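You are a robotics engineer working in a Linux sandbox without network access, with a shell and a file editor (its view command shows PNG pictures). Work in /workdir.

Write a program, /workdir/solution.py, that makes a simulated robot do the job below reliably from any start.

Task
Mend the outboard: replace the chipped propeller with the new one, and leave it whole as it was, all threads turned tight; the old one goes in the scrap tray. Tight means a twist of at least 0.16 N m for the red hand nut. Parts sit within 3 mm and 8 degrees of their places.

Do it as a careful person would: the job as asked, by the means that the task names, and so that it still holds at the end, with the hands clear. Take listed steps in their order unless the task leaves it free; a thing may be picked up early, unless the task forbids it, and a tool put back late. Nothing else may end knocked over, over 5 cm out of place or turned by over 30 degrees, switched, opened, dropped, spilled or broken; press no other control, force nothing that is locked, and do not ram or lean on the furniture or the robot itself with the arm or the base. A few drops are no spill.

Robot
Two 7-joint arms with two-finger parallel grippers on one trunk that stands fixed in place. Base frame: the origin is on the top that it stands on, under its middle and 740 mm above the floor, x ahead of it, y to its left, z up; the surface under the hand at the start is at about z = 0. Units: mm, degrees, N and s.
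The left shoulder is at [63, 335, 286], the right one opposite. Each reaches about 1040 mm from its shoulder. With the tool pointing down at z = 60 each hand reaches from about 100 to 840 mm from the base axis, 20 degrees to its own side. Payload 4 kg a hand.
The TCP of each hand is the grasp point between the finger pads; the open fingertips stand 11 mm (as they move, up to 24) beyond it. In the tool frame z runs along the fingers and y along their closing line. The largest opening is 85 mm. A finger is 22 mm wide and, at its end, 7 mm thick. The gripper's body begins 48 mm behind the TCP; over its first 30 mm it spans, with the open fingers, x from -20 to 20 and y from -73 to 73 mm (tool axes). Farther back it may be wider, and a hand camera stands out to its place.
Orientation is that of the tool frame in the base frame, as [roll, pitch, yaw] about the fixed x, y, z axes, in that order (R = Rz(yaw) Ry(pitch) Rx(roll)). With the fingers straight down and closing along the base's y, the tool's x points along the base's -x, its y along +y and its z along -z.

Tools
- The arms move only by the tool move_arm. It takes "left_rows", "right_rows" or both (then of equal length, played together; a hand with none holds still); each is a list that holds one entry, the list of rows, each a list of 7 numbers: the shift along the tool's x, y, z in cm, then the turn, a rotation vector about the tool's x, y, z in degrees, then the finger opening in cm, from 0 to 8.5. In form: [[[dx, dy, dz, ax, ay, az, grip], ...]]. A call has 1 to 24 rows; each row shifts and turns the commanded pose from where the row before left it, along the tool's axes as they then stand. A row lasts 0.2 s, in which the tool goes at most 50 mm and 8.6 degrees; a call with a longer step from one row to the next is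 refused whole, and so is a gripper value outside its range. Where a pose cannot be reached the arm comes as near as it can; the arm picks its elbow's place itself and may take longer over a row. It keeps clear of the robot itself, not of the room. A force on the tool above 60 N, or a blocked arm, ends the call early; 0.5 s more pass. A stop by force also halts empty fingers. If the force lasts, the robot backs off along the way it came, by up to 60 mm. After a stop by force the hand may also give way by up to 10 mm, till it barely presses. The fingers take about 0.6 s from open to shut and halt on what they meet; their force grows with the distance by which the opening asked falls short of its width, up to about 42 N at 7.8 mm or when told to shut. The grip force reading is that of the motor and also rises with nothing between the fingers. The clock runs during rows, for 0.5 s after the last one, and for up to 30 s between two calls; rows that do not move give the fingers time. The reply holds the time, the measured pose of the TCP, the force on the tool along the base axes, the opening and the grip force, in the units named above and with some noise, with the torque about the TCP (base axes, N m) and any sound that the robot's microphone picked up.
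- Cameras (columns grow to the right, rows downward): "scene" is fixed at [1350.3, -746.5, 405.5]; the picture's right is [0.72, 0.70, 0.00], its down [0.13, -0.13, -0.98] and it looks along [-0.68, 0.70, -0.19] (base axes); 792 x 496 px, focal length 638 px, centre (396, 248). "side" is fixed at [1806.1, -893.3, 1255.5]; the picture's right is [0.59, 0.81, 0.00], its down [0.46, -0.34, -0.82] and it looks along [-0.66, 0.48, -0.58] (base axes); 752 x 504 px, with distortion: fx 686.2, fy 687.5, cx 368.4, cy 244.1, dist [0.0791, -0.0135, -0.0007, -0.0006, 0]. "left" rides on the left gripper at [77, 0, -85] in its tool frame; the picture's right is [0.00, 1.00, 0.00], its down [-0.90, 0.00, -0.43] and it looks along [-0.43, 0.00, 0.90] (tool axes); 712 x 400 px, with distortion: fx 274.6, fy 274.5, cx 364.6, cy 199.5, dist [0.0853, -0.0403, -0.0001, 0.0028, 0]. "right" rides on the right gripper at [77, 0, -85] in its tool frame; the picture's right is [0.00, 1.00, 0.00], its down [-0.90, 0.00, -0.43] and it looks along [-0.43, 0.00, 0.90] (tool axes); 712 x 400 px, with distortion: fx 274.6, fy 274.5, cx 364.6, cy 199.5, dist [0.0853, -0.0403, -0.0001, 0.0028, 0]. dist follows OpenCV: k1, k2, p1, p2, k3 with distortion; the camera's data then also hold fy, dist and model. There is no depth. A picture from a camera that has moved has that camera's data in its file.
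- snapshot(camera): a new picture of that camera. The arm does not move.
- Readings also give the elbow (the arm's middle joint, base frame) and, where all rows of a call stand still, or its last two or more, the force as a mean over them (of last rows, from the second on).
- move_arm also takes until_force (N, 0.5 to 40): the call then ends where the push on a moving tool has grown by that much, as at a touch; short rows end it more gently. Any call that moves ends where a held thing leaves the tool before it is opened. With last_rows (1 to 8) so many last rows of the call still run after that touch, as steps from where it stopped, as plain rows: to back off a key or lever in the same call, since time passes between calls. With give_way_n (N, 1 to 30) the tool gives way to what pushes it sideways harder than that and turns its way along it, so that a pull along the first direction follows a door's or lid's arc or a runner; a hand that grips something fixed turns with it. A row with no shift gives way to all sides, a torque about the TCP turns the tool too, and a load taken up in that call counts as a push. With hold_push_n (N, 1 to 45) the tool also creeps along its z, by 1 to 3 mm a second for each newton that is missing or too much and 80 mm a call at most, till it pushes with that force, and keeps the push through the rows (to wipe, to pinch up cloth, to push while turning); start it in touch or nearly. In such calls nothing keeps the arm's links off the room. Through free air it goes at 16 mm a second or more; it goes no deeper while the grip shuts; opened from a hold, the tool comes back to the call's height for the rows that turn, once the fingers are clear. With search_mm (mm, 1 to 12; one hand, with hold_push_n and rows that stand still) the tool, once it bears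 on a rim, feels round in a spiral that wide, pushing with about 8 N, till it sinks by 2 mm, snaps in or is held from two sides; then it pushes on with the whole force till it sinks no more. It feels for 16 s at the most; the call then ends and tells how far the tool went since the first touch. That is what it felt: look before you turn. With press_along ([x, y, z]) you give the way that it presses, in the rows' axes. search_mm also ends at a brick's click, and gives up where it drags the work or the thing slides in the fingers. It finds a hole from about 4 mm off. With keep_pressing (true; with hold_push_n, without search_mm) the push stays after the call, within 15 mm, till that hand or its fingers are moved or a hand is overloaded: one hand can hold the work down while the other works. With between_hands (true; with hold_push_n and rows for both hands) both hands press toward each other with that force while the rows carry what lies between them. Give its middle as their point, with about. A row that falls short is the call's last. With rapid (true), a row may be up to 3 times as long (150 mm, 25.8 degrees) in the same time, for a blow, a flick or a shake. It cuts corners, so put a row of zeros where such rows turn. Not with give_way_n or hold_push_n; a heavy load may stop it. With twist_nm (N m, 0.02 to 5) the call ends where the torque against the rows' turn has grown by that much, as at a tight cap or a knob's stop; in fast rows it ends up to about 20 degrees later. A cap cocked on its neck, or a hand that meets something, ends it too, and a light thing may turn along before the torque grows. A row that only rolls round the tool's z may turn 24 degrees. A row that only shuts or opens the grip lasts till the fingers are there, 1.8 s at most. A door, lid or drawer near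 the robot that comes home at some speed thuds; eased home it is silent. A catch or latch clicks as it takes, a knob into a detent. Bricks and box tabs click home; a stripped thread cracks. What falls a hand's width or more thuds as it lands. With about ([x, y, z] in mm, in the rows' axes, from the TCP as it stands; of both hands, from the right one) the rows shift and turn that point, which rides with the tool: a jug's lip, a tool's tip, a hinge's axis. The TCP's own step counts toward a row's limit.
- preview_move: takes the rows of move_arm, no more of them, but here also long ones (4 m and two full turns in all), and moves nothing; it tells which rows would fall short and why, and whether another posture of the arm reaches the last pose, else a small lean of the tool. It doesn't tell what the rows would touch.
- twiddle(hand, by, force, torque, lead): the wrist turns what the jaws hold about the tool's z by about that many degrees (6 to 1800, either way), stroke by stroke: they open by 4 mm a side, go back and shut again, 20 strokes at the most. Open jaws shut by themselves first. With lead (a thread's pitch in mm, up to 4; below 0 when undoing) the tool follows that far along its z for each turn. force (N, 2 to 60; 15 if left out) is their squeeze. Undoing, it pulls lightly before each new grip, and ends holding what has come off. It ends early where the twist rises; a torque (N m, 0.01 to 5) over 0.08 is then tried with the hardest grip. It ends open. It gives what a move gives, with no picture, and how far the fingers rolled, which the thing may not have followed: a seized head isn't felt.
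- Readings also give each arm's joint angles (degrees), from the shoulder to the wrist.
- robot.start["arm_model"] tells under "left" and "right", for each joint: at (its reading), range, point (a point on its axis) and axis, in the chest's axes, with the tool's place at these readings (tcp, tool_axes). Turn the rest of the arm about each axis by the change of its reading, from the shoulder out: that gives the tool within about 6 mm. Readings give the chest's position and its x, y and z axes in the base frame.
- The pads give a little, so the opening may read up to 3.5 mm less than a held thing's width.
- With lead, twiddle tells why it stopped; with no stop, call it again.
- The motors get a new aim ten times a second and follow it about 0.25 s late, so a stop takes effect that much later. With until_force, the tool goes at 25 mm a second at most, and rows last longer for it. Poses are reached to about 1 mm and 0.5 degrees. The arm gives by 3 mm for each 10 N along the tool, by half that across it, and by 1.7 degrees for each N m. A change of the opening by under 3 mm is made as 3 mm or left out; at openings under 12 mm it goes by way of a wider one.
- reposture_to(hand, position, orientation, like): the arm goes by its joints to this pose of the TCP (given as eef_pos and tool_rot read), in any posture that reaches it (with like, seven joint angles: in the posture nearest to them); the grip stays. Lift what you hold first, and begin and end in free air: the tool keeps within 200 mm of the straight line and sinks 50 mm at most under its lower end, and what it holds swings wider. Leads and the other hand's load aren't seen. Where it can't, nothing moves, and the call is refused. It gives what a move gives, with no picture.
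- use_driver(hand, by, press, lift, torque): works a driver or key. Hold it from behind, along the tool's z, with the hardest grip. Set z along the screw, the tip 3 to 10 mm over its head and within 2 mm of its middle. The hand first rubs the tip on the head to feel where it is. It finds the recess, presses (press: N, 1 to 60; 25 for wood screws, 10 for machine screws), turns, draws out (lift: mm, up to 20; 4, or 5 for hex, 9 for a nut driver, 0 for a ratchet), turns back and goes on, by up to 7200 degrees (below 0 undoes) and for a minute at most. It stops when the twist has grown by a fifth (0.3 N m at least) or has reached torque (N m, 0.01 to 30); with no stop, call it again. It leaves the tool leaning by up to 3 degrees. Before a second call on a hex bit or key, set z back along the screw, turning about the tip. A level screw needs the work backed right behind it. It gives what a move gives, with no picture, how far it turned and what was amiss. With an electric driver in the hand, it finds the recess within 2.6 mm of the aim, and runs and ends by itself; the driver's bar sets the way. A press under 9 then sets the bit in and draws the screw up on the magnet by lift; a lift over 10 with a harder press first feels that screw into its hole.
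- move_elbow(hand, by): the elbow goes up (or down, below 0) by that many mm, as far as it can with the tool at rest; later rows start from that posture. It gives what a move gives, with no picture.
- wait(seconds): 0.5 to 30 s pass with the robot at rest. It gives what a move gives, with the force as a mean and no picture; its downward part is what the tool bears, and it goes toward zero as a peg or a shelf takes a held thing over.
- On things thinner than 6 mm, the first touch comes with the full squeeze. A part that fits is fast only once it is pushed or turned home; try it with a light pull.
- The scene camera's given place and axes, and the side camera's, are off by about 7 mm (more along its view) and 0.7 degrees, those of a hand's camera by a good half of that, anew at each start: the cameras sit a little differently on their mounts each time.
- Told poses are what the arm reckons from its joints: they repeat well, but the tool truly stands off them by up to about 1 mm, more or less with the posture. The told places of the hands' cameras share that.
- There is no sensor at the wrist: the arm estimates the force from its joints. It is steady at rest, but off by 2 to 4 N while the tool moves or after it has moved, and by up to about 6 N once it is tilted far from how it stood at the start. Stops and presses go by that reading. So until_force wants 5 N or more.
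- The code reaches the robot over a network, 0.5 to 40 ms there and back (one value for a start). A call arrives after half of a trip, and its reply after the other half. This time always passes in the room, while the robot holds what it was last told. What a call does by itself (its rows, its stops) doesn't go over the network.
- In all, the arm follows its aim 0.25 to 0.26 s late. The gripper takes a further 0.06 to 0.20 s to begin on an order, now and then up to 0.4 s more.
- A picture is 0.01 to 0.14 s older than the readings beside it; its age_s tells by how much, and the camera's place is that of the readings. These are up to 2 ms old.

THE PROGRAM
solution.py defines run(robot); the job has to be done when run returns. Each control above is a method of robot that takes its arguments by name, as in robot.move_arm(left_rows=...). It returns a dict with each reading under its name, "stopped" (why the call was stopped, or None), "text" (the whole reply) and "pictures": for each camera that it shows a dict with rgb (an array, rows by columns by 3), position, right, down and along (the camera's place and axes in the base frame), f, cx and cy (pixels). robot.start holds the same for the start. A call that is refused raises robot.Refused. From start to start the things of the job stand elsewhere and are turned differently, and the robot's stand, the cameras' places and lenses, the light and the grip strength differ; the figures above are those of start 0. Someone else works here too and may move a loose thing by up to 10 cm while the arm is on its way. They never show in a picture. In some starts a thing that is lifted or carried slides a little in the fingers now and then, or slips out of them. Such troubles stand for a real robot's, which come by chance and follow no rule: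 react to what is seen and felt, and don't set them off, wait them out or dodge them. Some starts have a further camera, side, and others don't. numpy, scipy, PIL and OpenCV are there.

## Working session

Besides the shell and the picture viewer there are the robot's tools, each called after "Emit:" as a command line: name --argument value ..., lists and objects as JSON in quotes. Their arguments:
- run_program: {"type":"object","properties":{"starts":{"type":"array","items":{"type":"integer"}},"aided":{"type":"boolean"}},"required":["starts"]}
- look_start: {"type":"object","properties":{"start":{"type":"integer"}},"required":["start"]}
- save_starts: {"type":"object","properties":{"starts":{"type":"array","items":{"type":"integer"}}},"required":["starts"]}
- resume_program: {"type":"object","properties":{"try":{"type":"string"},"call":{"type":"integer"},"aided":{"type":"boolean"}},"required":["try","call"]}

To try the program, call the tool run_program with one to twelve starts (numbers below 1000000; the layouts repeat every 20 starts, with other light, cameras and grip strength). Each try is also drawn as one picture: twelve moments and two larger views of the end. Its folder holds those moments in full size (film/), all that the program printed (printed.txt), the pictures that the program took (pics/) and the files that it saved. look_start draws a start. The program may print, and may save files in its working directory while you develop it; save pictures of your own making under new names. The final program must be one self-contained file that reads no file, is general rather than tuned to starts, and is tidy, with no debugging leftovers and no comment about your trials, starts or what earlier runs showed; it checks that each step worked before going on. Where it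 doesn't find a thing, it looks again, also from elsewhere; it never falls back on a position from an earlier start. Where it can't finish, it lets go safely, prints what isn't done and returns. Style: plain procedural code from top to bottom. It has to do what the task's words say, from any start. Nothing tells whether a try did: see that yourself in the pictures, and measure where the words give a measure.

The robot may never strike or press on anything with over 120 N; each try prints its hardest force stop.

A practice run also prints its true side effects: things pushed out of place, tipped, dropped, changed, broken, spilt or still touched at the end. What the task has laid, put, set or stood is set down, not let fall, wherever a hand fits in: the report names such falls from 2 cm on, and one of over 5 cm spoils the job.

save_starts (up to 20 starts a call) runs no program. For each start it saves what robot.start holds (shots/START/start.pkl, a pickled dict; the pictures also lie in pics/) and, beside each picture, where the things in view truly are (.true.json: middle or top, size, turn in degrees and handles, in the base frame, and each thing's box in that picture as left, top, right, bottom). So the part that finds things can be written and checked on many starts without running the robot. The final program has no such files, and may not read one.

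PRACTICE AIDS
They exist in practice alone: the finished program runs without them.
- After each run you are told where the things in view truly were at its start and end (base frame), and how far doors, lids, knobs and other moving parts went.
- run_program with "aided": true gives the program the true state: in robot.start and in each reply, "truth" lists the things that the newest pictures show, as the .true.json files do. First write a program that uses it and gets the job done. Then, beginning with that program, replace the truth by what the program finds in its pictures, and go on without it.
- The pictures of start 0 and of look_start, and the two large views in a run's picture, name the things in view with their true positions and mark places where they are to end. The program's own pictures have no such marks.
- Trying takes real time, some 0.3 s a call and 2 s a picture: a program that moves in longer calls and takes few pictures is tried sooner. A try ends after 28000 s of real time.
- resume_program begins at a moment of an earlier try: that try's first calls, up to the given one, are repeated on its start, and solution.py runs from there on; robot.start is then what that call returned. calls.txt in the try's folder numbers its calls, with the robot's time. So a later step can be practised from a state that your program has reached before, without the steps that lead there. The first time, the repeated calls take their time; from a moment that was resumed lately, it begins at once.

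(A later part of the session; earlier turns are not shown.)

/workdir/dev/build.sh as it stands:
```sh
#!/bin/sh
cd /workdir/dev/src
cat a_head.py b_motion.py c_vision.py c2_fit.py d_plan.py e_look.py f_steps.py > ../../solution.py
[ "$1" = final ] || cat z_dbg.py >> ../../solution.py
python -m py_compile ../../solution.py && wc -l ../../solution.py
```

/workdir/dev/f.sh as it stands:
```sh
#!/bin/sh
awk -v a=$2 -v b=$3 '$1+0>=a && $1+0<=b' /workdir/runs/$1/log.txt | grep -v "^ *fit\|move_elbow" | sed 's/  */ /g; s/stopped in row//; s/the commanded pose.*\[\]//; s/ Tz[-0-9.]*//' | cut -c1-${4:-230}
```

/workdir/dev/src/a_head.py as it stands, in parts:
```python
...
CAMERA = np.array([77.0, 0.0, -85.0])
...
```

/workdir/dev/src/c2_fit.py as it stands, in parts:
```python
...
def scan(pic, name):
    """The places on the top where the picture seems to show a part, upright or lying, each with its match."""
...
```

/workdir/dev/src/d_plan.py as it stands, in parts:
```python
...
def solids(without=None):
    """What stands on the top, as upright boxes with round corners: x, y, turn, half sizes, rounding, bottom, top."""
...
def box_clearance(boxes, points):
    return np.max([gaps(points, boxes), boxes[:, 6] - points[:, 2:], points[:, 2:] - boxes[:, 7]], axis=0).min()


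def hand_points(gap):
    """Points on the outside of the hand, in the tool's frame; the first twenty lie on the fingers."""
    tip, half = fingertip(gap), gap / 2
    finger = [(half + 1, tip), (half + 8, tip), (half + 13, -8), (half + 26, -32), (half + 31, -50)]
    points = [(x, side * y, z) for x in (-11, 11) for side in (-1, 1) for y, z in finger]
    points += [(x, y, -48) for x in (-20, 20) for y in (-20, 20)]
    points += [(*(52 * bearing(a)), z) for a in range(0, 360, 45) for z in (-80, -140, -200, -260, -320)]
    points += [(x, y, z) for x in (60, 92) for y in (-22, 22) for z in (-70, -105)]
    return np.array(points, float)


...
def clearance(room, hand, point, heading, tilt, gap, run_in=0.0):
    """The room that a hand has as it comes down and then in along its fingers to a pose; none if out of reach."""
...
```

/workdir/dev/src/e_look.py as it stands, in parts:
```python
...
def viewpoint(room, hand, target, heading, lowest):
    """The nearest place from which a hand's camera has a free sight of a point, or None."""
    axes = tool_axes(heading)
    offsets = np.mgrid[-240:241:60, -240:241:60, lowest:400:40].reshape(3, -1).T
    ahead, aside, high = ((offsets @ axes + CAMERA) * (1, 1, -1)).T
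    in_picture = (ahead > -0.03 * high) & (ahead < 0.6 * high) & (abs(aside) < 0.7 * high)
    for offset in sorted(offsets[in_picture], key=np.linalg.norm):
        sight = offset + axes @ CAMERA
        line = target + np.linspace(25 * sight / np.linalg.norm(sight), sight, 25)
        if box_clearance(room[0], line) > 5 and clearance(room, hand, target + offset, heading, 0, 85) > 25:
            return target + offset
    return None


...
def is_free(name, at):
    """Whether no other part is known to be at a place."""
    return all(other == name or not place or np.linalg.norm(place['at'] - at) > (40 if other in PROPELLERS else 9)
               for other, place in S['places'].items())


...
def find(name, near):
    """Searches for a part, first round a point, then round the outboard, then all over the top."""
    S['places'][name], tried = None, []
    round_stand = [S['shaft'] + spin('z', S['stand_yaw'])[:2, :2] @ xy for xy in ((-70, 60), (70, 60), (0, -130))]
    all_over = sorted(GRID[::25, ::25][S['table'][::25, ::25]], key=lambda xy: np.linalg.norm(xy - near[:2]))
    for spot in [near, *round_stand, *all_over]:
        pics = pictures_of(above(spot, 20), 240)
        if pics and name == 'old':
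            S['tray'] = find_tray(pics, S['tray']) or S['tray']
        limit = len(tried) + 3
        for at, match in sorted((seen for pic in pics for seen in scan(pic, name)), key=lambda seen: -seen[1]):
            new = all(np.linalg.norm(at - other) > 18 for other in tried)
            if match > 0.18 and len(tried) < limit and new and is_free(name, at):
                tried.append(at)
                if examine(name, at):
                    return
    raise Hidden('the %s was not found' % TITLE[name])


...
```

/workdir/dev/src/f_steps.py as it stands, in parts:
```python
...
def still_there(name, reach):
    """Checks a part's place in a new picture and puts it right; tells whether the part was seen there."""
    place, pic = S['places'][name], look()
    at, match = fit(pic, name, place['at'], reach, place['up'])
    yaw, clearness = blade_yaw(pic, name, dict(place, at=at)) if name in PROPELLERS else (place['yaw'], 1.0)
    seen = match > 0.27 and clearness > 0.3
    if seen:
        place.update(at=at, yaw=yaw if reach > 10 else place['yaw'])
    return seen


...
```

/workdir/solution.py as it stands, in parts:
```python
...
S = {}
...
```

View /workdir/dev/m.png

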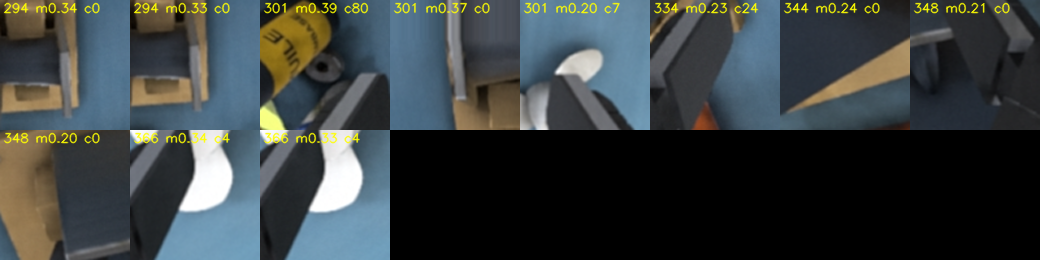

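```bash
cd /workdir && python - <<'E'
def edit(p,*pairs):
    s=open(p).read()
    for a,b in pairs:
        assert s.count(a)==1,a
        s=s.replace(a,b)
    open(p,'w').write(s)
edit('dev/src/d_plan.py',('''def hand_points(gap):''','''def in_sight(boxes, point, eye):
    """Whether the line of sight to a point passes clear of these boxes."""
    sight = eye - point
    return box_clearance(boxes, point + np.linspace(25 * sight / np.linalg.norm(sight), sight, 25)) > 5


def hand_points(gap):'''))
edit('dev/src/e_look.py',('''    for offset in sorted(offsets[in_picture], key=np.linalg.norm):
        sight = offset + axes @ CAMERA
        line = target + np.linspace(25 * sight / np.linalg.norm(sight), sight, 25)
        if box_clearance(room[0], line) > 5 and clearance(room, hand, target + offset, heading, 0, 85) > 25:
            return target + offset
''','''    for point in target + np.array(sorted(offsets[in_picture], key=np.linalg.norm)):
        if in_sight(room[0], target, point + axes @ CAMERA) and clearance(room, hand, point, heading, 0, 85) > 25:
            return point
'''),('''        limit = len(tried) + 3
        for at, match in sorted((seen for pic in pics for seen in scan(pic, name)), key=lambda seen: -seen[1]):
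            new = all(np.linalg.norm(at - other) > 18 for other in tried)
            if match > 0.18 and len(tried) < limit and new and is_free(name, at):
''','''        limit, boxes = len(tried) + 3, solids()
        seen = [(match - 0.2 * (not in_sight(boxes, at, pic['position'])), at)
                for pic in pics for at, match in scan(pic, name) if match > 0.18]
        for _, at in sorted(seen, key=lambda candidate: -candidate[0]):
            if len(tried) < limit and all(np.linalg.norm(at - other) > 18 for other in tried) and is_free(name, at):
'''))
E
sh dev/build.sh; grep -n "^13[5-9] \|^14[0-2] " runs/046_start404/calls.txt; tail -5 runs/046_start404/log.txt | cut -c1-200
```

```text
1589 ../../solution.py
135:135 284.3 s move_arm
136:136 285.8 s move_arm
137:137 288.6 s move_arm
138:138 289.9 s move_arm
139:139 291.2 s move_arm
140:140 293.9 s move_arm
141:141 293.9 s snapshot
142:142 297.8 s move_arm
PRINT Stopped: the anode ring was not found
PRINT Not done: fetch the anode ring; put on the new propeller; put on the spacer; put on the anode ring; align the new propeller; screw on the hand nut; press on the cone cap
3516.5      call1110 move_arm {} STOP: ['left hand out of reach, approached as far as the arm can: row 4 (row 4: joint 6 at its end (1 is at the shoulder); short by 14.0 mm and 0.0 degrees)'] l [540.1
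3521.6  < swing_to([379.4, 602.7, 420.0] 40.49) = None | l [379.5,602.9,420.6] [40,0] F[0.3,1.9,-1.5] Tz-0.01 gap85.3 j[-39,15,3,68,-1,97,1] 
3521.6 < unwind() = None | l [379.5,602.9,420.6] [40,0] F[0.3,1.9,-1.5] Tz-0.01 gap85.3 j[-39,15,3,68,-1,97,1] 
```

Emit:
run_program --starts '[404,412,413,414,415,416,417,418,419,420,421,422]' --aided true

```text
start 404: the program ran to its end; ended at 596 s after 319 calls; force stops 0; side effects: none; picture: runs/047_start404/film.png
truly, at the start (base frame, mm): new propeller middle [247.0, 571.0, 26.0], turned -144.0 degrees; brass spacer middle [230.0, 250.0, 176.0], turned -90.0 degrees; zinc anode ring middle [230.0, 250.0, 188.0], turned -90.0 degrees; red hand nut middle [230.0, 250.0, 201.0], turned -90.0 degrees; black cone cap middle [230.0, 250.0, 225.0], turned -90.0 degrees; chipped propeller middle [216.0, 246.0, 144.0], turned -90.0 degrees; scrap tray top [231.0, 9.0, 4.0], turned -94.0 degrees; leaflet middle [545.0, -116.0, 133.0], turned -86.0 degrees; scrap tray middle [231.0, 9.0, 15.0], turned -94.0 degrees
truly, at the end (base frame, mm): new propeller middle [234.0, 263.0, 144.0], turned 150.0 degrees; brass spacer middle [231.0, 250.0, 176.0], turned -120.0 degrees; zinc anode ring middle [231.0, 250.0, 188.0], turned -30.0 degrees; red hand nut middle [230.0, 250.0, 201.0], turned -180.0 degrees; black cone cap middle [230.0, 250.0, 225.0], turned -149.0 degrees; chipped propeller middle [219.0, 17.0, 30.0], turned -136.0 degrees; scrap tray top [231.0, 9.0, 4.0], turned -94.0 degrees
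The outboard is mended.

start 412: the program ran to its end; ended at 664 s after 334 calls; force stops 0; side effects: none; picture: runs/047_start412/film.png
truly, at the start (base frame, mm): new propeller middle [196.0, 172.0, 26.0], turned -120.0 degrees; brass spacer middle [600.0, 30.0, 176.0], turned 0.0 degrees; zinc anode ring middle [600.0, 30.0, 188.0], turned 0.0 degrees; red hand nut middle [600.0, 30.0, 201.0], turned 0.0 degrees; black cone cap middle [600.0, 30.0, 225.0], turned 0.0 degrees; chipped propeller middle [604.0, 16.0, 144.0], turned 0.0 degrees; scrap tray top [862.0, -62.0, 4.0], turned -14.0 degrees; peg basket middle [240.0, -230.0, 20.0], turned -9.0 degrees
truly, at the end (base frame, mm): new propeller middle [587.0, 34.0, 144.0], turned -121.0 degrees; brass spacer middle [600.0, 31.0, 176.0], turned 0.0 degrees; zinc anode ring middle [600.0, 31.0, 188.0], turned 60.0 degrees; red hand nut middle [600.0, 30.0, 201.0], turned -90.0 degrees; black cone cap middle [600.0, 30.0, 225.0], turned 22.0 degrees; chipped propeller middle [857.0, -75.0, 30.0], turned -26.0 degrees; scrap tray top [862.0, -62.0, 4.0], turned -14.0 degrees; gear oil bottle middle [420.0, 410.0, 96.0], turned 0.0 degrees; marine grease tub middle [300.0, 390.0, 40.0], turned 0.0 degrees
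The outboard is mended.

start 413: the program ran to its end; ended at 591 s after 317 calls; force stops 0; side effects: none; picture: runs/047_start413/film.png
truly, at the start (base frame, mm): new propeller middle [381.0, 467.0, 26.0], turned 107.0 degrees; brass spacer middle [330.0, 250.0, 176.0], turned -90.0 degrees; zinc anode ring middle [330.0, 250.0, 188.0], turned -90.0 degrees; red hand nut middle [330.0, 250.0, 201.0], turned -90.0 degrees; black cone cap middle [330.0, 250.0, 225.0], turned -90.0 degrees; chipped propeller middle [316.0, 246.0, 144.0], turned -90.0 degrees; scrap tray top [221.0, -40.0, 4.0], turned -74.0 degrees; leaflet middle [620.0, -54.0, 133.0], turned -97.0 degrees
truly, at the end (base frame, mm): new propeller middle [340.0, 240.0, 144.0], turned 29.0 degrees; brass spacer middle [331.0, 250.0, 176.0], turned -91.0 degrees; zinc anode ring middle [330.0, 251.0, 188.0], turned -61.0 degrees; red hand nut middle [330.0, 250.0, 201.0], turned -177.0 degrees; black cone cap middle [330.0, 250.0, 225.0], turned -60.0 degrees; chipped propeller middle [209.0, -30.0, 30.0], turned -141.0 degrees; scrap tray top [221.0, -40.0, 4.0], turned -74.0 degrees
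The outboard is mended.

start 414: the program ran to its end; ended at 606 s after 346 calls; force stops 0; side effects: none; picture: runs/047_start414/film.png
truly, at the start (base frame, mm): new propeller middle [308.0, 479.0, 26.0], turned -96.0 degrees; brass spacer middle [330.0, 250.0, 176.0], turned -90.0 degrees; zinc anode ring middle [330.0, 250.0, 188.0], turned -90.0 degrees; red hand nut middle [330.0, 250.0, 201.0], turned -90.0 degrees; black cone cap middle [330.0, 250.0, 225.0], turned -90.0 degrees; chipped propeller middle [316.0, 246.0, 144.0], turned -90.0 degrees; scrap tray top [254.0, -75.0, 4.0], turned -112.0 degrees; leaflet middle [559.0, -127.0, 133.0], turned -89.0 degrees; scrap tray middle [254.0, -75.0, 15.0], turned -112.0 degrees
truly, at the end (base frame, mm): new propeller middle [334.0, 264.0, 144.0], turned 150.0 degrees; brass spacer middle [330.0, 251.0, 176.0], turned -90.0 degrees; zinc anode ring middle [331.0, 250.0, 188.0], turned -151.0 degrees; red hand nut middle [330.0, 250.0, 201.0], turned 180.0 degrees; black cone cap middle [330.0, 250.0, 225.0], turned -119.0 degrees; chipped propeller middle [245.0, -68.0, 30.0], turned -139.0 degrees; scrap tray top [254.0, -75.0, 4.0], turned -112.0 degrees
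The outboard is mended.

start 415: the program ran to its end; ended at 659 s after 374 calls; force stops 0; side effects: none; picture: runs/047_start415/film.png
truly, at the start (base frame, mm): new propeller middle [501.0, -190.0, 26.0], turned -87.0 degrees; brass spacer middle [550.0, 30.0, 176.0], turned 0.0 degrees; zinc anode ring middle [550.0, 30.0, 188.0], turned 0.0 degrees; red hand nut middle [550.0, 30.0, 201.0], turned 0.0 degrees; black cone cap middle [550.0, 30.0, 225.0], turned 0.0 degrees; chipped propeller middle [554.0, 16.0, 144.0], turned 0.0 degrees; scrap tray top [843.0, -23.0, 4.0], turned 19.0 degrees; gear oil bottle middle [370.0, 410.0, 96.0], turned 0.0 degrees
truly, at the end (base frame, mm): new propeller middle [536.0, 33.0, 144.0], turned -120.0 degrees; brass spacer middle [550.0, 31.0, 176.0], turned 0.0 degrees; zinc anode ring middle [550.0, 30.0, 188.0], turned 1.0 degrees; red hand nut middle [550.0, 30.0, 201.0], turned -88.0 degrees; black cone cap middle [550.0, 30.0, 225.0], turned 30.0 degrees; chipped propeller middle [841.0, -36.0, 30.0], turned -23.0 degrees; scrap tray top [843.0, -23.0, 4.0], turned 19.0 degrees; gear oil bottle middle [370.0, 410.0, 96.0], turned 0.0 degrees; marine grease tub middle [250.0, 390.0, 40.0], turned 0.0 degrees
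The outboard is mended.

start 416: the program ran to its end; ended at 624 s after 346 calls; force stops 0; side effects: none; picture: runs/047_start416/film.png
truly, at the start (base frame, mm): new propeller middle [292.0, -98.0, 26.0], turned -24.0 degrees; brass spacer middle [550.0, -70.0, 176.0], turned 0.0 degrees; zinc anode ring middle [550.0, -70.0, 188.0], turned 0.0 degrees; red hand nut middle [550.0, -70.0, 201.0], turned 0.0 degrees; black cone cap middle [550.0, -70.0, 225.0], turned 0.0 degrees; chipped propeller middle [554.0, -84.0, 144.0], turned 0.0 degrees; scrap tray top [814.0, -48.0, 4.0], turned 21.0 degrees; gear oil bottle middle [370.0, 310.0, 96.0], turned 0.0 degrees; marine grease tub middle [250.0, 290.0, 40.0], turned 0.0 degrees
truly, at the end (base frame, mm): new propeller middle [536.0, -67.0, 144.0], turned -120.0 degrees; brass spacer middle [551.0, -70.0, 176.0], turned 0.0 degrees; zinc anode ring middle [550.0, -70.0, 188.0], turned -30.0 degrees; red hand nut middle [550.0, -70.0, 201.0], turned -89.0 degrees; black cone cap middle [550.0, -70.0, 225.0], turned 58.0 degrees; chipped propeller middle [817.0, -62.0, 30.0], turned 6.0 degrees; scrap tray top [814.0, -48.0, 4.0], turned 21.0 degrees; gear oil bottle middle [370.0, 310.0, 96.0], turned 0.0 degrees
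The outboard is mended.

start 417: the program ran to its end; ended at 589 s after 310 calls; force stops 0; side effects: none; picture: runs/047_start417/film.png
truly, at the start (base frame, mm): new propeller middle [418.0, 42.0, 26.0], turned -178.0 degrees; brass spacer middle [600.0, -70.0, 176.0], turned 0.0 degrees; zinc anode ring middle [600.0, -70.0, 188.0], turned 0.0 degrees; red hand nut middle [600.0, -70.0, 201.0], turned 0.0 degrees; black cone cap middle [600.0, -70.0, 225.0], turned 0.0 degrees; chipped propeller middle [604.0, -84.0, 144.0], turned 0.0 degrees; scrap tray top [888.0, -55.0, 4.0], turned -6.0 degrees; gear oil bottle middle [420.0, 310.0, 96.0], turned 0.0 degrees; marine grease tub middle [300.0, 290.0, 40.0], turned 0.0 degrees; peg basket middle [240.0, -330.0, 20.0], turned -9.0 degrees
truly, at the end (base frame, mm): new propeller middle [610.0, -59.0, 144.0], turned 121.0 degrees; brass spacer middle [600.0, -69.0, 176.0], turned 60.0 degrees; zinc anode ring middle [600.0, -70.0, 188.0], turned 1.0 degrees; red hand nut middle [600.0, -70.0, 201.0], turned -118.0 degrees; black cone cap middle [600.0, -70.0, 225.0], turned 59.0 degrees; chipped propeller middle [888.0, -69.0, 30.0], turned 3.0 degrees; scrap tray top [888.0, -55.0, 4.0], turned -6.0 degrees; gear oil bottle middle [420.0, 310.0, 96.0], turned 0.0 degrees; marine grease tub middle [300.0, 290.0, 40.0], turned 0.0 degrees
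The outboard is mended.

start 418: the program ran to its end; ended at 661 s after 349 calls; force stops 0; side effects: none; picture: runs/047_start418/film.png
truly, at the start (base frame, mm): new propeller middle [367.0, 462.0, 26.0], turned 84.0 degrees; brass spacer middle [330.0, 150.0, 176.0], turned -90.0 degrees; zinc anode ring middle [330.0, 150.0, 188.0], turned -90.0 degrees; red hand nut middle [330.0, 150.0, 201.0], turned -90.0 degrees; black cone cap middle [330.0, 150.0, 225.0], turned -90.0 degrees; chipped propeller middle [316.0, 146.0, 144.0], turned -90.0 degrees; scrap tray top [275.0, -122.0, 4.0], turned -110.0 degrees; leaflet middle [610.0, -197.0, 133.0], turned -99.0 degrees; scrap tray middle [275.0, -122.0, 15.0], turned -110.0 degrees
truly, at the end (base frame, mm): new propeller middle [315.0, 146.0, 144.0], turned -91.0 degrees; brass spacer middle [330.0, 150.0, 176.0], turned -90.0 degrees; zinc anode ring middle [330.0, 151.0, 188.0], turned -89.0 degrees; red hand nut middle [330.0, 150.0, 201.0], turned -179.0 degrees; black cone cap middle [330.0, 150.0, 225.0], turned -90.0 degrees; chipped propeller middle [260.0, -121.0, 30.0], turned -109.0 degrees; scrap tray top [275.0, -122.0, 4.0], turned -110.0 degrees
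The outboard is mended.

start 419: the program ran to its end; ended at 598 s after 325 calls; force stops 0; side effects: none; picture: runs/047_start419/film.png
truly, at the start (base frame, mm): new propeller middle [398.0, 509.0, 26.0], turned -127.0 degrees; brass spacer middle [330.0, 250.0, 176.0], turned -90.0 degrees; zinc anode ring middle [330.0, 250.0, 188.0], turned -90.0 degrees; red hand nut middle [330.0, 250.0, 201.0], turned -90.0 degrees; black cone cap middle [330.0, 250.0, 225.0], turned -90.0 degrees; chipped propeller middle [316.0, 246.0, 144.0], turned -90.0 degrees; scrap tray top [239.0, -39.0, 4.0], turned -65.0 degrees; leaflet middle [671.0, 44.0, 133.0], turned -91.0 degrees
truly, at the end (base frame, mm): new propeller middle [334.0, 264.0, 144.0], turned 149.0 degrees; brass spacer middle [330.0, 250.0, 176.0], turned -91.0 degrees; zinc anode ring middle [329.0, 250.0, 188.0], turned -120.0 degrees; red hand nut middle [330.0, 250.0, 201.0], turned 150.0 degrees; black cone cap middle [330.0, 250.0, 225.0], turned -59.0 degrees; chipped propeller middle [228.0, -30.0, 30.0], turned -139.0 degrees; scrap tray top [239.0, -39.0, 4.0], turned -65.0 degrees
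The outboard is mended.

start 420: the program ran to its end; ended at 653 s after 349 calls; force stops 0; side effects: none; picture: runs/047_start420/film.png
truly, at the start (base frame, mm): new propeller middle [406.0, -156.0, 26.0], turned 26.0 degrees; brass spacer middle [550.0, 30.0, 176.0], turned 0.0 degrees; zinc anode ring middle [550.0, 30.0, 188.0], turned 0.0 degrees; red hand nut middle [550.0, 30.0, 201.0], turned 0.0 degrees; black cone cap middle [550.0, 30.0, 225.0], turned 0.0 degrees; chipped propeller middle [554.0, 16.0, 144.0], turned 0.0 degrees; scrap tray top [825.0, -54.0, 4.0], turned -31.0 degrees; gear oil bottle middle [370.0, 410.0, 96.0], turned 0.0 degrees; marine grease tub middle [250.0, 390.0, 40.0], turned 0.0 degrees; peg basket middle [190.0, -230.0, 20.0], turned -9.0 degrees
truly, at the end (base frame, mm): new propeller middle [553.0, 16.0, 144.0], turned -1.0 degrees; brass spacer middle [550.0, 29.0, 176.0], turned 0.0 degrees; zinc anode ring middle [550.0, 30.0, 188.0], turned 13.0 degrees; red hand nut middle [550.0, 30.0, 201.0], turned -59.0 degrees; black cone cap middle [550.0, 30.0, 225.0], turned -64.0 degrees; chipped propeller middle [822.0, -67.0, 30.0], turned -25.0 degrees; scrap tray top [825.0, -54.0, 4.0], turned -31.0 degrees; gear oil bottle middle [370.0, 410.0, 96.0], turned 0.0 degrees; marine grease tub middle [250.0, 390.0, 40.0], turned 0.0 degrees
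The outboard is mended.

start 421: the program ran to its end; ended at 641 s after 358 calls; force stops 0; side effects: none; picture: runs/047_start421/film.png
truly, at the start (base frame, mm): new propeller middle [501.0, 402.0, 26.0], turned 45.0 degrees; brass spacer middle [330.0, 150.0, 176.0], turned -90.0 degrees; zinc anode ring middle [330.0, 150.0, 188.0], turned -90.0 degrees; red hand nut middle [330.0, 150.0, 201.0], turned -90.0 degrees; black cone cap middle [330.0, 150.0, 225.0], turned -90.0 degrees; chipped propeller middle [316.0, 146.0, 144.0], turned -90.0 degrees; scrap tray top [300.0, -108.0, 4.0], turned -83.0 degrees
truly, at the end (base frame, mm): new propeller middle [340.0, 140.0, 144.0], turned 29.0 degrees; brass spacer middle [331.0, 150.0, 176.0], turned -90.0 degrees; zinc anode ring middle [330.0, 150.0, 188.0], turned -150.0 degrees; red hand nut middle [330.0, 150.0, 201.0], turned 59.0 degrees; black cone cap middle [330.0, 150.0, 225.0], turned -91.0 degrees; chipped propeller middle [288.0, -106.0, 30.0], turned -106.0 degrees; scrap tray top [300.0, -108.0, 4.0], turned -83.0 degrees
The outboard is mended.

start 422: the program ran to its end; ended at 961 s after 468 calls; force stops 0; side effects: none; picture: runs/047_start422/film.png
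truly, at the start (base frame, mm): new propeller middle [408.0, -108.0, 26.0], turned -79.0 degrees; brass spacer middle [600.0, -20.0, 176.0], turned 0.0 degrees; zinc anode ring middle [600.0, -20.0, 188.0], turned 0.0 degrees; red hand nut middle [600.0, -20.0, 201.0], turned 0.0 degrees; black cone cap middle [600.0, -20.0, 225.0], turned 0.0 degrees; chipped propeller middle [604.0, -34.0, 144.0], turned 0.0 degrees; scrap tray top [848.0, -92.0, 4.0], turned -6.0 degrees; gear oil bottle middle [420.0, 360.0, 96.0], turned 0.0 degrees; marine grease tub middle [300.0, 340.0, 40.0], turned 0.0 degrees; peg basket middle [240.0, -280.0, 20.0], turned -9.0 degrees
truly, at the end (base frame, mm): new propeller middle [587.0, -16.0, 144.0], turned -120.0 degrees; brass spacer middle [600.0, -19.0, 176.0], turned 1.0 degrees; zinc anode ring middle [600.0, -19.0, 188.0], turned 1.0 degrees; red hand nut middle [600.0, -20.0, 201.0], turned -119.0 degrees; black cone cap middle [600.0, -20.0, 225.0], turned -33.0 degrees; chipped propeller middle [852.0, -105.0, 30.0], turned 1.0 degrees; scrap tray top [848.0, -92.0, 4.0], turned -6.0 degrees; gear oil bottle middle [420.0, 360.0, 96.0], turned 0.0 degrees; marine grease tub middle [300.0, 340.0, 40.0], turned 0.0 degrees
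The outboard is mended.
```

```bash
cd /workdir && python dev/rec.py 047 | cut -c1-220
```

```text
047_start404 OK [t0 m.47] 
    269.6 recover(spacer):
047_start412 OK [t0 m.50] approachFalse [t0 m.53]
047_start413 OK [t0 m.33]
047_start414 OK [t0 m.32]
047_start415 OK [t0 m.48] approachFalse [t0 m.54]
047_start416 OK [t0 m.51]
047_start417 OK [t0 m.48]
047_start418 OK [t0 m.52] approachFalse [t0 m.49]
047_start419 OK [t0 m.46]
047_start420 OK [t0 m.50] approachFalse [t0 m.64]
047_start421 OK [t0 m.52]
047_start422 OK [t0 m.47] 
    332.6 recover(new): [t180 m.45] 
    401.1 recover(new): no.29 no.38 no.10 [t180 m.44] TURN [t0 m.46]
```

```bash
cd /workdir && wc -l solution.py && cp -r dev/src dev/bak/src_047 && sh dev/f.sh 047_start422 395 600 230 | grep -v "< travel" | head -30; echo; for s in 412 415 418 420; do grep -h "approach.*= False" -B4 runs/047_start$s/log.txt | grep "fit\|approach" | sed 's/  */ /g' | cut -c1-200; done
```

```text
1589 solution.py
 396.4 < still_there(new 7) = True | T[397.0,-119.0,26.0] y77.0 t180
 397.4 < approach(new -62.00 0.00 68.00) = True | l [397.0,-129.3,64.2] [-63,0] F[-0.5,2.4,-3.4] gap68.5 j[39,53,-29,77,28,57,-10] T[397.0,-119.0,26.0] y77.0 t180
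 399.0 < shut_on(new) = None | l [396.9,-129.3,64.7] [-63,0] F[0.5,1.8,1.9] gap44.1 j[39,53,-29,77,28,57,-10] T[392.0,-121.0,26.0] y76.0 t180
 401.1 call190 move_arm {} STOP: 3 (left hand): the held thing left the tool;  l [396.9,-128.6,126.8] [-63,0] F[0.1,3.0,-0.9] gap0.0 j[37,48,-32,74,26,64,-9] T[408.0,-128.0,44.0] y72.0 t135
 401.1 < mount(new) = EXC Lost | l [396.9,-128.6,126.8] [-63,0] F[0.1,3.0,-0.9] gap0.0 j[37,48,-32,74,26,64,-9] T[408.0,-128.0,44.0] y72.0 t135
 401.1 > recover(new)
 403.6 > find(new [396.9, -128.6, 126.8])
 407.6 < swing_to([308.7, -8.5, 420.0] -53.70) = None | l [308.4,-9.0,420.3] [-54,0] F[0.9,2.4,-0.1] gap67.6 j[53,15,-1,68,0,97,0] 
 407.6 < unwind() = None | l [308.4,-9.0,420.3] [-54,0] F[0.9,2.4,-0.1] gap67.6 j[53,15,-1,68,0,97,0] 
 435.6 < fit_pose((pic pic pic) new [397.1, 83.3, 26.0]) = {at=[378.4, 118.3, -14.7] up=[0.4, 0.1, 0.9] match=0.29} | T[408.0,-128.0,44.0] y72.0 t135
 435.6 < examine(new [397.1, 83.3, 26.0]) = False | T[408.0,-128.0,44.0] y72.0 t135
 475.5 < fit_pose((pic pic pic) new [413.3, 102.6, 26.0]) = {at=[391.2, 123.1, -18.4] up=[-0.1, -0.1, 1.0] match=0.38} | T[408.0,-128.0,44.0] y72.0 t135
 475.5 < examine(new [413.3, 102.6, 26.0]) = False | T[408.0,-128.0,44.0] y72.0 t135
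 504.3 < fit_pose((pic pic pic) new [340.3, -166.1, 26.0]) = {at=[363.3, -161.3, 18.3] up=[-0.3, 1.0, 0.0] match=0.10} | T[398.0,-124.0,26.0] y76.0 t180
 504.3 < examine(new [340.3, -166.1, 26.0]) = False | T[398.0,-124.0,26.0] y76.0 t180
 545.3 < fit_pose((pic pic pic) new [396.7, -125.5, 26.0]) = {at=[398.1, -123.8, 26.0] up=[-0.0, 0.0, -1.0] match=0.44} | T[398.0,-124.0,26.0] y76.0 t180
 545.3 < examine(new [396.7, -125.5, 26.0]) = True | T[398.0,-124.0,26.0] y76.0 t180
 545.3 < find(new [396.9, -128.6, 126.8]) = None | r [396.7,-125.0,106.0] [122,0] F[0.5,1.2,-1.2] gap85.3 j[0,36,-45,112,35,46,57] T[398.0,-124.0,26.0] y76.0 t180
 545.3 < recover(new) = None | r [396.7,-125.0,106.0] [122,0] F[0.5,1.2,-1.2] gap85.3 j[0,36,-45,112,35,46,57] T[398.0,-124.0,26.0] y76.0 t180
 545.3 > mount(new)
 545.3 < choose_grip(new {at=[398.1, -123.8, 26.0] up=[-0.0, -0.0, -1.0] match=0.44 yaw=104.00 fresh=True} room 0.00 ()) = (left -61.00 0.00 68.00 0.00) | T[398.0,-124.0,26.0] y76.0 t180
 568.6 < swing_to([418.7, -111.6, 420.0] 31.34) = None | r [418.4,-111.5,420.1] [32,0] F[0.9,-0.8,-0.1] gap85.3 j[30,15,-1,68,0,97,0] 
 568.6 < unwind() = None | r [418.4,-111.5,420.1] [32,0] F[0.9,-0.8,-0.1] gap85.3 j[30,15,-1,68,0,97,0] 
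 582.0 < still_there(new 14) = True | T[398.0,-124.0,26.0] y76.0 t180
 585.6 < still_there(new 7) = True | T[398.0,-124.0,26.0] y76.0 t180
 588.6 < approach(new -61.00 0.00 68.00) = True | l [399.0,-133.4,63.9] [-61,0] F[-1.1,2.0,-0.5] gap67.6 j[52,50,-4,77,4,54,4] T[398.0,-124.0,26.0] y76.0 t180
 590.2 < shut_on(new) = None | l [398.7,-134.2,64.5] [-61,0] F[-0.3,1.1,-0.2] gap43.7 j[52,50,-4,76,4,54,4] T[394.0,-126.0,26.0] y74.0 t180
 592.2 > turn_over(new)
 596.5 < swing_to([307.4, -9.4, 420.0] -53.90) = None | l [307.3,-9.3,419.6] [-54,0] F[0.2,1.2,-3.2] gap43.7 j[52,15,-3,69,1,96,0] T[302.0,-3.0,381.0] y81.0 t180
 596.5 < unwind() = None | l [307.3,-9.3,419.6] [-54,0] F[0.2,1.2,-3.2] gap43.7 j[52,15,-3,69,1,96,0] T[302.0,-3.0,381.0] y81.0 t180

 fit cap ([407.3, -56.9, 15.0] 0.02) T[378.0,-69.0,15.0] y21.0 t0
 580.6 < approach(cap 36.12 0.00 51.80) = False | r [429.0,-60.3,80.9] [36,0] F[1.5,0.9,-0.8] Tz0.0 gap52.1 j[19,39,-26,101,23,44,-20] T[378.0,-69.0,15.0] y21.0 t0
 fit ring ([670.3, -149.5, 5.6] 0.54) T[670.0,-150.0,6.0] y-29.0 t0
 376.4 < approach(ring 16.44 0.00 62.00) = False | r [670.0,-149.9,75.9] [16,0] F[0.1,0.8,-1.2] Tz-0.05 gap62.0 j[22,57,13,59,-12,66,7] T[700.0,-190.0,6.0] y-29.0 t0
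 fit new ([365.0, 451.4, 26.0] 0.00) T[408.0,405.0,26.0] y86.0 t0
 327.3 < approach(new 10.00 0.00 68.00) = False | l [353.3,460.0,116.2] [10,0] F[0.5,0.9,1.2] Tz-0.08 gap67.8 j[-7,20,22,126,-13,36,28] T[408.0,405.0,26.0] y86.0 t0
 fit ring ([350.1, 150.1, 5.5] 0.60) T[350.0,150.0,6.0] y13.0 t0
 fit ring ([348.4, 162.4, 5.5] 0.00) T[373.0,69.0,6.0] y13.0 t0
 374.8 < approach(ring 58.86 0.00 62.00) = False | r [349.9,150.0,80.2] [59,0] F[-2.1,1.7,-3.5] Tz0.13 gap61.9 j[44,50,-28,78,26,57,-18] T[373.0,69.0,6.0] y13.0 t0
```

```bash
cd /workdir && python - <<'E'
p='dev/src/f_steps.py'; s=open(p).read()
a='''    """Checks a part's place in a new picture and puts it right; tells whether the part was seen there."""
'''
b='''    """Whether a new picture shows a part near its place; the working hand's calibrated camera also corrects that."""
'''
assert s.count(a)==1; s=s.replace(a,b)
a='''    if seen:
        place.update('''
assert s.count(a)==1; s=s.replace(a,'''    if seen and S['hand'] == S['worker']:
        place.update(''')
open(p,'w').write(s)
E
cat dev/src/x9.py; sh dev/build.sh; cat dev/src/x9.py >> solution.py; python -m py_compile solution.py
```

```text
def flip(name):
    """Passes an overturned propeller to the other hand, which so holds it the right way up."""
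    def go(distance, tilt, shift=0):
        side = SIDE[S['hand']]
        move(MEETING + (0, distance * side, 0) - shift, 90 * side, tilt)

    giver, taker, hung = S['hand'], 'left' if S['hand'] == 'right' else 'right', S['hang']
    unwind()
    for S['hand'] in (taker, giver):
        go(300, 0)
        go(150, -90)
    go(0, -90, hang(90 * SIDE[giver], -90))
    check_hold()
    middle = pose()[0] + pose()[1] @ hung
    S['hand'], S['hang'] = taker, np.array([0, 0, 16 + fingertip(WIDTH[name])])
    point = middle - hang(90 * SIDE[taker], -90)
    jaws(85)
    settle(point + (0, 30 * SIDE[taker], 0), 90 * SIDE[taker], -90)
    move(point, step=10, until_force=10)
    jaws(0)
    if abs(reading('finger_gap') - WIDTH[name]) > 6:
        giver, taker, S['hang'] = taker, giver, hung
    else:
        S['axis'] = UP
    S['hand'] = giver
    jaws(85)
    for S['hand'] in (giver, taker):
        go(150, -90)
        go(300, 0)
    S['hand'] = giver
    move(*rest_pose())
    S['hand'] = taker
    check_hold()



_mount=mount; DONE=[]
def mount(name):
    if name=='new' and not DONE:
        DONE.append(1)
        take(name); flip(name); say('FLIPPED',state(),tstr('new')); park(name); unwind(); look_again(name,S['places'][name]['at'])
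    return _mount(name)
1589 ../../solution.py
```

Emit:
run_program --starts '[425,429,437,434]' --aided true

```text
start 425: the program ran to its end; ended at 800 s after 413 calls; force stops 0; side effects: none; picture: runs/048_start425/film.png
truly, at the start (base frame, mm): new propeller middle [340.0, -63.0, 26.0], turned -108.0 degrees; brass spacer middle [550.0, -70.0, 176.0], turned 0.0 degrees; zinc anode ring middle [550.0, -70.0, 188.0], turned 0.0 degrees; red hand nut middle [550.0, -70.0, 201.0], turned 0.0 degrees; black cone cap middle [550.0, -70.0, 225.0], turned 0.0 degrees; chipped propeller middle [554.0, -84.0, 144.0], turned 0.0 degrees; scrap tray top [868.0, -115.0, 4.0], turned 32.0 degrees; gear oil bottle middle [370.0, 310.0, 96.0], turned 0.0 degrees; marine grease tub middle [250.0, 290.0, 40.0], turned 0.0 degrees; peg basket middle [190.0, -330.0, 20.0], turned -9.0 degrees
truly, at the end (base frame, mm): new propeller middle [536.0, -66.0, 144.0], turned -120.0 degrees; brass spacer middle [551.0, -70.0, 176.0], turned 0.0 degrees; zinc anode ring middle [550.0, -70.0, 188.0], turned 30.0 degrees; red hand nut middle [550.0, -70.0, 201.0], turned -28.0 degrees; black cone cap middle [550.0, -70.0, 225.0], turned 30.0 degrees; chipped propeller middle [871.0, -129.0, 30.0], turned 0.0 degrees; scrap tray top [868.0, -115.0, 4.0], turned 32.0 degrees; gear oil bottle middle [370.0, 310.0, 96.0], turned 0.0 degrees
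The outboard is mended.

start 429: the program ran to its end; ended at 806 s after 424 calls; force stops 0; side effects: none; picture: runs/048_start429/film.png
truly, at the start (base frame, mm): new propeller middle [436.0, 431.0, 26.0], turned 56.0 degrees; brass spacer middle [330.0, 150.0, 176.0], turned -90.0 degrees; zinc anode ring middle [330.0, 150.0, 188.0], turned -90.0 degrees; red hand nut middle [330.0, 150.0, 201.0], turned -90.0 degrees; black cone cap middle [330.0, 150.0, 225.0], turned -90.0 degrees; chipped propeller middle [316.0, 146.0, 144.0], turned -90.0 degrees; scrap tray top [339.0, -80.0, 4.0], turned -87.0 degrees
truly, at the end (base frame, mm): new propeller middle [340.0, 140.0, 144.0], turned 29.0 degrees; brass spacer middle [330.0, 150.0, 176.0], turned -61.0 degrees; zinc anode ring middle [330.0, 150.0, 188.0], turned -31.0 degrees; red hand nut middle [330.0, 150.0, 201.0], turned 180.0 degrees; black cone cap middle [330.0, 150.0, 225.0], turned 0.0 degrees; chipped propeller middle [325.0, -81.0, 30.0], turned -101.0 degrees; scrap tray top [339.0, -80.0, 4.0], turned -87.0 degrees
The outboard is mended.

start 437: the program ran to its end; ended at 817 s after 414 calls; force stops 0; side effects: none; picture: runs/048_start437/film.png
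truly, at the start (base frame, mm): new propeller middle [418.0, 42.0, 26.0], turned -178.0 degrees; brass spacer middle [600.0, -70.0, 176.0], turned 0.0 degrees; zinc anode ring middle [600.0, -70.0, 188.0], turned 0.0 degrees; red hand nut middle [600.0, -70.0, 201.0], turned 0.0 degrees; black cone cap middle [600.0, -70.0, 225.0], turned 0.0 degrees; chipped propeller middle [604.0, -84.0, 144.0], turned 0.0 degrees; scrap tray top [888.0, -55.0, 4.0], turned -6.0 degrees; gear oil bottle middle [420.0, 310.0, 96.0], turned 0.0 degrees; marine grease tub middle [300.0, 290.0, 40.0], turned 0.0 degrees
truly, at the end (base frame, mm): new propeller middle [610.0, -60.0, 144.0], turned 120.0 degrees; brass spacer middle [600.0, -70.0, 176.0], turned 60.0 degrees; zinc anode ring middle [600.0, -71.0, 188.0], turned 1.0 degrees; red hand nut middle [600.0, -70.0, 201.0], turned -117.0 degrees; black cone cap middle [600.0, -70.0, 225.0], turned 60.0 degrees; chipped propeller middle [889.0, -71.0, 30.0], turned 3.0 degrees; scrap tray top [888.0, -55.0, 4.0], turned -6.0 degrees; gear oil bottle middle [420.0, 310.0, 96.0], turned 0.0 degrees; marine grease tub middle [300.0, 290.0, 40.0], turned 0.0 degrees
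The outboard is mended.

start 434: the program ran to its end; ended at 1099 s after 464 calls; force stops 0; side effects: none; picture: runs/048_start434/film.png
truly, at the start (base frame, mm): new propeller middle [308.0, 479.0, 26.0], turned -96.0 degrees; brass spacer middle [330.0, 250.0, 176.0], turned -90.0 degrees; zinc anode ring middle [330.0, 250.0, 188.0], turned -90.0 degrees; red hand nut middle [330.0, 250.0, 201.0], turned -90.0 degrees; black cone cap middle [330.0, 250.0, 225.0], turned -90.0 degrees; chipped propeller middle [316.0, 246.0, 144.0], turned -90.0 degrees; scrap tray top [254.0, -75.0, 4.0], turned -112.0 degrees; leaflet middle [559.0, -127.0, 133.0], turned -89.0 degrees
truly, at the end (base frame, mm): new propeller middle [279.0, -439.0, -4.0], turned -78.0 degrees; brass spacer middle [290.0, 109.0, 6.0], turned -179.0 degrees; zinc anode ring middle [530.0, 430.0, 6.0], turned -63.0 degrees; red hand nut middle [380.0, 90.0, 8.0], turned 99.0 degrees; black cone cap middle [440.0, 450.0, 15.0], turned -53.0 degrees; chipped propeller middle [243.0, -68.0, 30.0], turned -139.0 degrees; scrap tray top [254.0, -75.0, 4.0], turned -112.0 degrees
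Stopped: the new propeller was not found
Not done: put on the new propeller; put on the spacer; put on the anode ring; align the new propeller; screw on the hand nut; press on the cone cap
```

```bash
cd /workdir && python dev/rec.py 048 | cut -c1-220; for r in runs/048*; do grep -A70 FLIPPED $r/log.txt | grep "approach(new\|turn_over(new) =\|thread_on(new\|Lost" | sed 's/  */ /g; s/F\[.*gap/gap/; s/ j\[[^]]*\]//' | cut -c1-170 | head -5; done
```

```text
048_start425 OK [t0 m.50] [t180 m.51] TURN [t0 m.50]
048_start429 OK [t0 m.47] [t180 m.43] TURN [t0 m.49]
048_start434 FAIL [t0 m.48] [t180 m.46] TURN 
    453.4 recover(new): no.36 no.06 no.29 no.06 no.42 no.36 no.21 no.36 no.32 no.35 no.29 no.06 HIDDEN 
   !! PRINT Stopped: the new propeller was not found
048_start437 OK [t0 m.52] [t180 m.49] TURN [t0 m.51]
 447.5 < approach(new -58.00 0.00 68.00) = True | l [290.7,-102.3,63.4] [-58,0] gap67.9 T[291.0,-102.0,26.0] y104.0 t180
 488.3 < turn_over(new) = None | r [450.0,-300.3,439.7] [-90,0] gap43.5 T[450.0,-303.0,406.0] y106.0 t5
 540.9 < approach(new 46.00 0.00 68.00) = True | r [289.6,-101.0,61.3] [46,0] gap67.9 T[290.0,-100.0,26.0] y-119.0 t0
 558.6 < thread_on(new) = {at=[549.8, -70.4, 144.0] up=[0.0, 0.0, 1.0] yaw=0.00 mounted=True loose=True} | r [548.7,-69.9,179.3] [45,0] gap43.5 T[550.0,-69.0,144.0] y-120
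 431.6 < approach(new 1.00 0.00 68.00) = True | r [368.3,-342.6,64.6] [1,0] gap68.1 T[368.0,-339.0,26.0] y-46.0 t180
 473.3 < turn_over(new) = None | l [449.2,299.7,439.3] [90,0] gap43.7 T[449.0,300.0,408.0] y135.0 t2
 523.0 < approach(new 20.00 0.00 68.00) = True | l [472.5,481.0,60.9] [20,0] gap68.1 T[472.0,481.0,26.0] y65.0 t0
 543.7 < thread_on(new) = {at=[330.6, 149.7, 144.0] up=[0.0, 0.0, 1.0] yaw=270.00 mounted=True loose=True} | l [330.0,150.4,178.8] [-15,0] gap43.7 T[329.0,150.0,144.0] y3
 414.8 < approach(new 1.00 0.00 68.00) = True | r [360.6,-340.8,64.0] [1,0] gap68.0 T[360.0,-340.0,26.0] y133.0 t180
 453.4 < turn_over(new) = EXC Lost | r [450.5,-299.7,439.2] [-90,0] gap0.0 T[272.0,-449.0,-4.0] y-78.0 t144
 453.4 < mount(new) = EXC Lost | r [450.5,-299.7,439.2] [-90,0] gap0.0 T[272.0,-449.0,-4.0] y-78.0 t144
 453.8 < approach(new -49.00 0.00 68.00) = True | l [369.1,61.6,64.0] [-49,0] gap68.0 T[369.0,61.0,26.0] y-176.0 t180
 496.6 < turn_over(new) = None | r [450.3,-299.5,439.5] [-90,-1] gap44.8 T[451.0,-301.0,403.0] y37.0 t2
 551.7 < approach(new 45.00 0.00 68.00) = True | r [370.4,59.2,60.9] [45,0] gap68.3 T[370.0,60.0,26.0] y179.0 t0
 570.3 < thread_on(new) = {at=[600.3, -70.1, 144.0] up=[0.0, 0.0, 1.0] yaw=1.00 mounted=True loose=True} | r [600.8,-70.4,179.4] [-14,0] gap43.7 T[600.0,-71.0,144.0] y120
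```

```bash
cd /workdir && sh dev/f.sh 048_start434 385 456 300; awk '$2>=414 && $2<=454' runs/048_start434/calls.txt | tr '\n' ';' | cut -c1-900
```

```text
 402.0 < swing_to([279.6, -28.0, 420.0] -58.47) = None | l [280.1,-27.7,419.6] [-58,0] F[0.9,-2.8,-1.3] gap85.1 j[57,15,-2,69,0,96,0] 
 402.0 < unwind() = None | l [280.1,-27.7,419.6] [-58,0] F[0.9,-2.8,-1.3] gap85.1 j[57,15,-2,69,0,96,0] 
 411.3 < travel([360.2, -340.6, 119.1] 1.00 0.00) = None | r [357.6,-340.2,119.2] [0,-1] F[-1.2,0.5,2.3] gap68.0 j[2,17,6,129,-3,35,6] 
 411.3 < still_there(new 14) = True | T[360.0,-340.0,26.0] y133.0 t180
 414.8 < still_there(new 7) = False | T[360.0,-340.0,26.0] y133.0 t180
 414.8 < approach(new 1.00 0.00 68.00) = True | r [360.6,-340.8,64.0] [1,0] F[0.3,1.3,1.4] gap68.0 j[0,26,4,132,-5,22,9] T[360.0,-340.0,26.0] y133.0 t180
 416.5 < shut_on(new) = None | r [360.3,-340.5,65.0] [1,0] F[0.2,1.4,4.2] gap43.6 j[1,25,4,133,-4,22,8] T[360.0,-340.0,26.0] y135.0 t180
 418.5 > turn_over(new)
 422.5 < swing_to([479.7, -345.5, 420.0] -2.12) = None | r [479.6,-345.8,420.0] [-2,0] F[-2.5,1.8,-3.3] gap43.6 j[-2,15,0,68,0,97,1] T[479.0,-346.0,381.0] y132.0 t180
 422.5 < unwind() = None | r [479.6,-345.8,420.0] [-2,0] F[-2.5,1.8,-3.3] gap43.6 j[-2,15,0,68,0,97,1] T[479.0,-346.0,381.0] y132.0 t180
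 430.5 call210 move_arm {} STOP: 13 (right hand): the held thing left the tool; the commanded pose is now th ['heard: thud'] r [450.3,-299.5,440.1] [-90,0] F[-0.1,0.1,0.4] gap0.0 j[12,11,10,70,-2,99,-92] T[326.0,-376.0,61.0] y154.0 t8
 453.4 < turn_over(new) = EXC Lost | r [450.5,-299.7,439.2] [-90,0] F[-1.5,1.7,1.0] gap0.0 j[10,11,8,70,-2,99,-92] T[272.0,-449.0,-4.0] y-78.0 t144
 453.4 < mount(new) = EXC Lost | r [450.5,-299.7,439.2] [-90,0] F[-1.5,1.7,1.0] gap0.0 j[10,11,8,70,-2,99,-92] T[272.0,-449.0,-4.0] y-78.0 t144
 453.4 > recover(new)
 455.8 > find(new [450.5, -299.7, 439.2])
201 414.8 s move_arm;202 414.8 s snapshot;203 416.5 s move_arm;204 417.2 s move_arm;205 418.5 s move_arm;206 420.6 s move_arm;207 422.5 s reposture_to;208 424.2 s move_arm;209 427.5 s move_arm;210 430.5 s move_arm;211 433.6 s move_arm;212 434.9 s move_arm;213 435.6 s move_arm;214 437.1 s move_arm;215 437.9 s move_arm;216 438.6 s move_arm;217 440.3 s move_arm;218 441.6 s move_arm;219 442.9 s move_arm;220 444.2 s move_arm;221 447.3 s move_arm;222 448.6 s move_arm;223 451.7 s move_arm;224 453.4 s move_arm;
```

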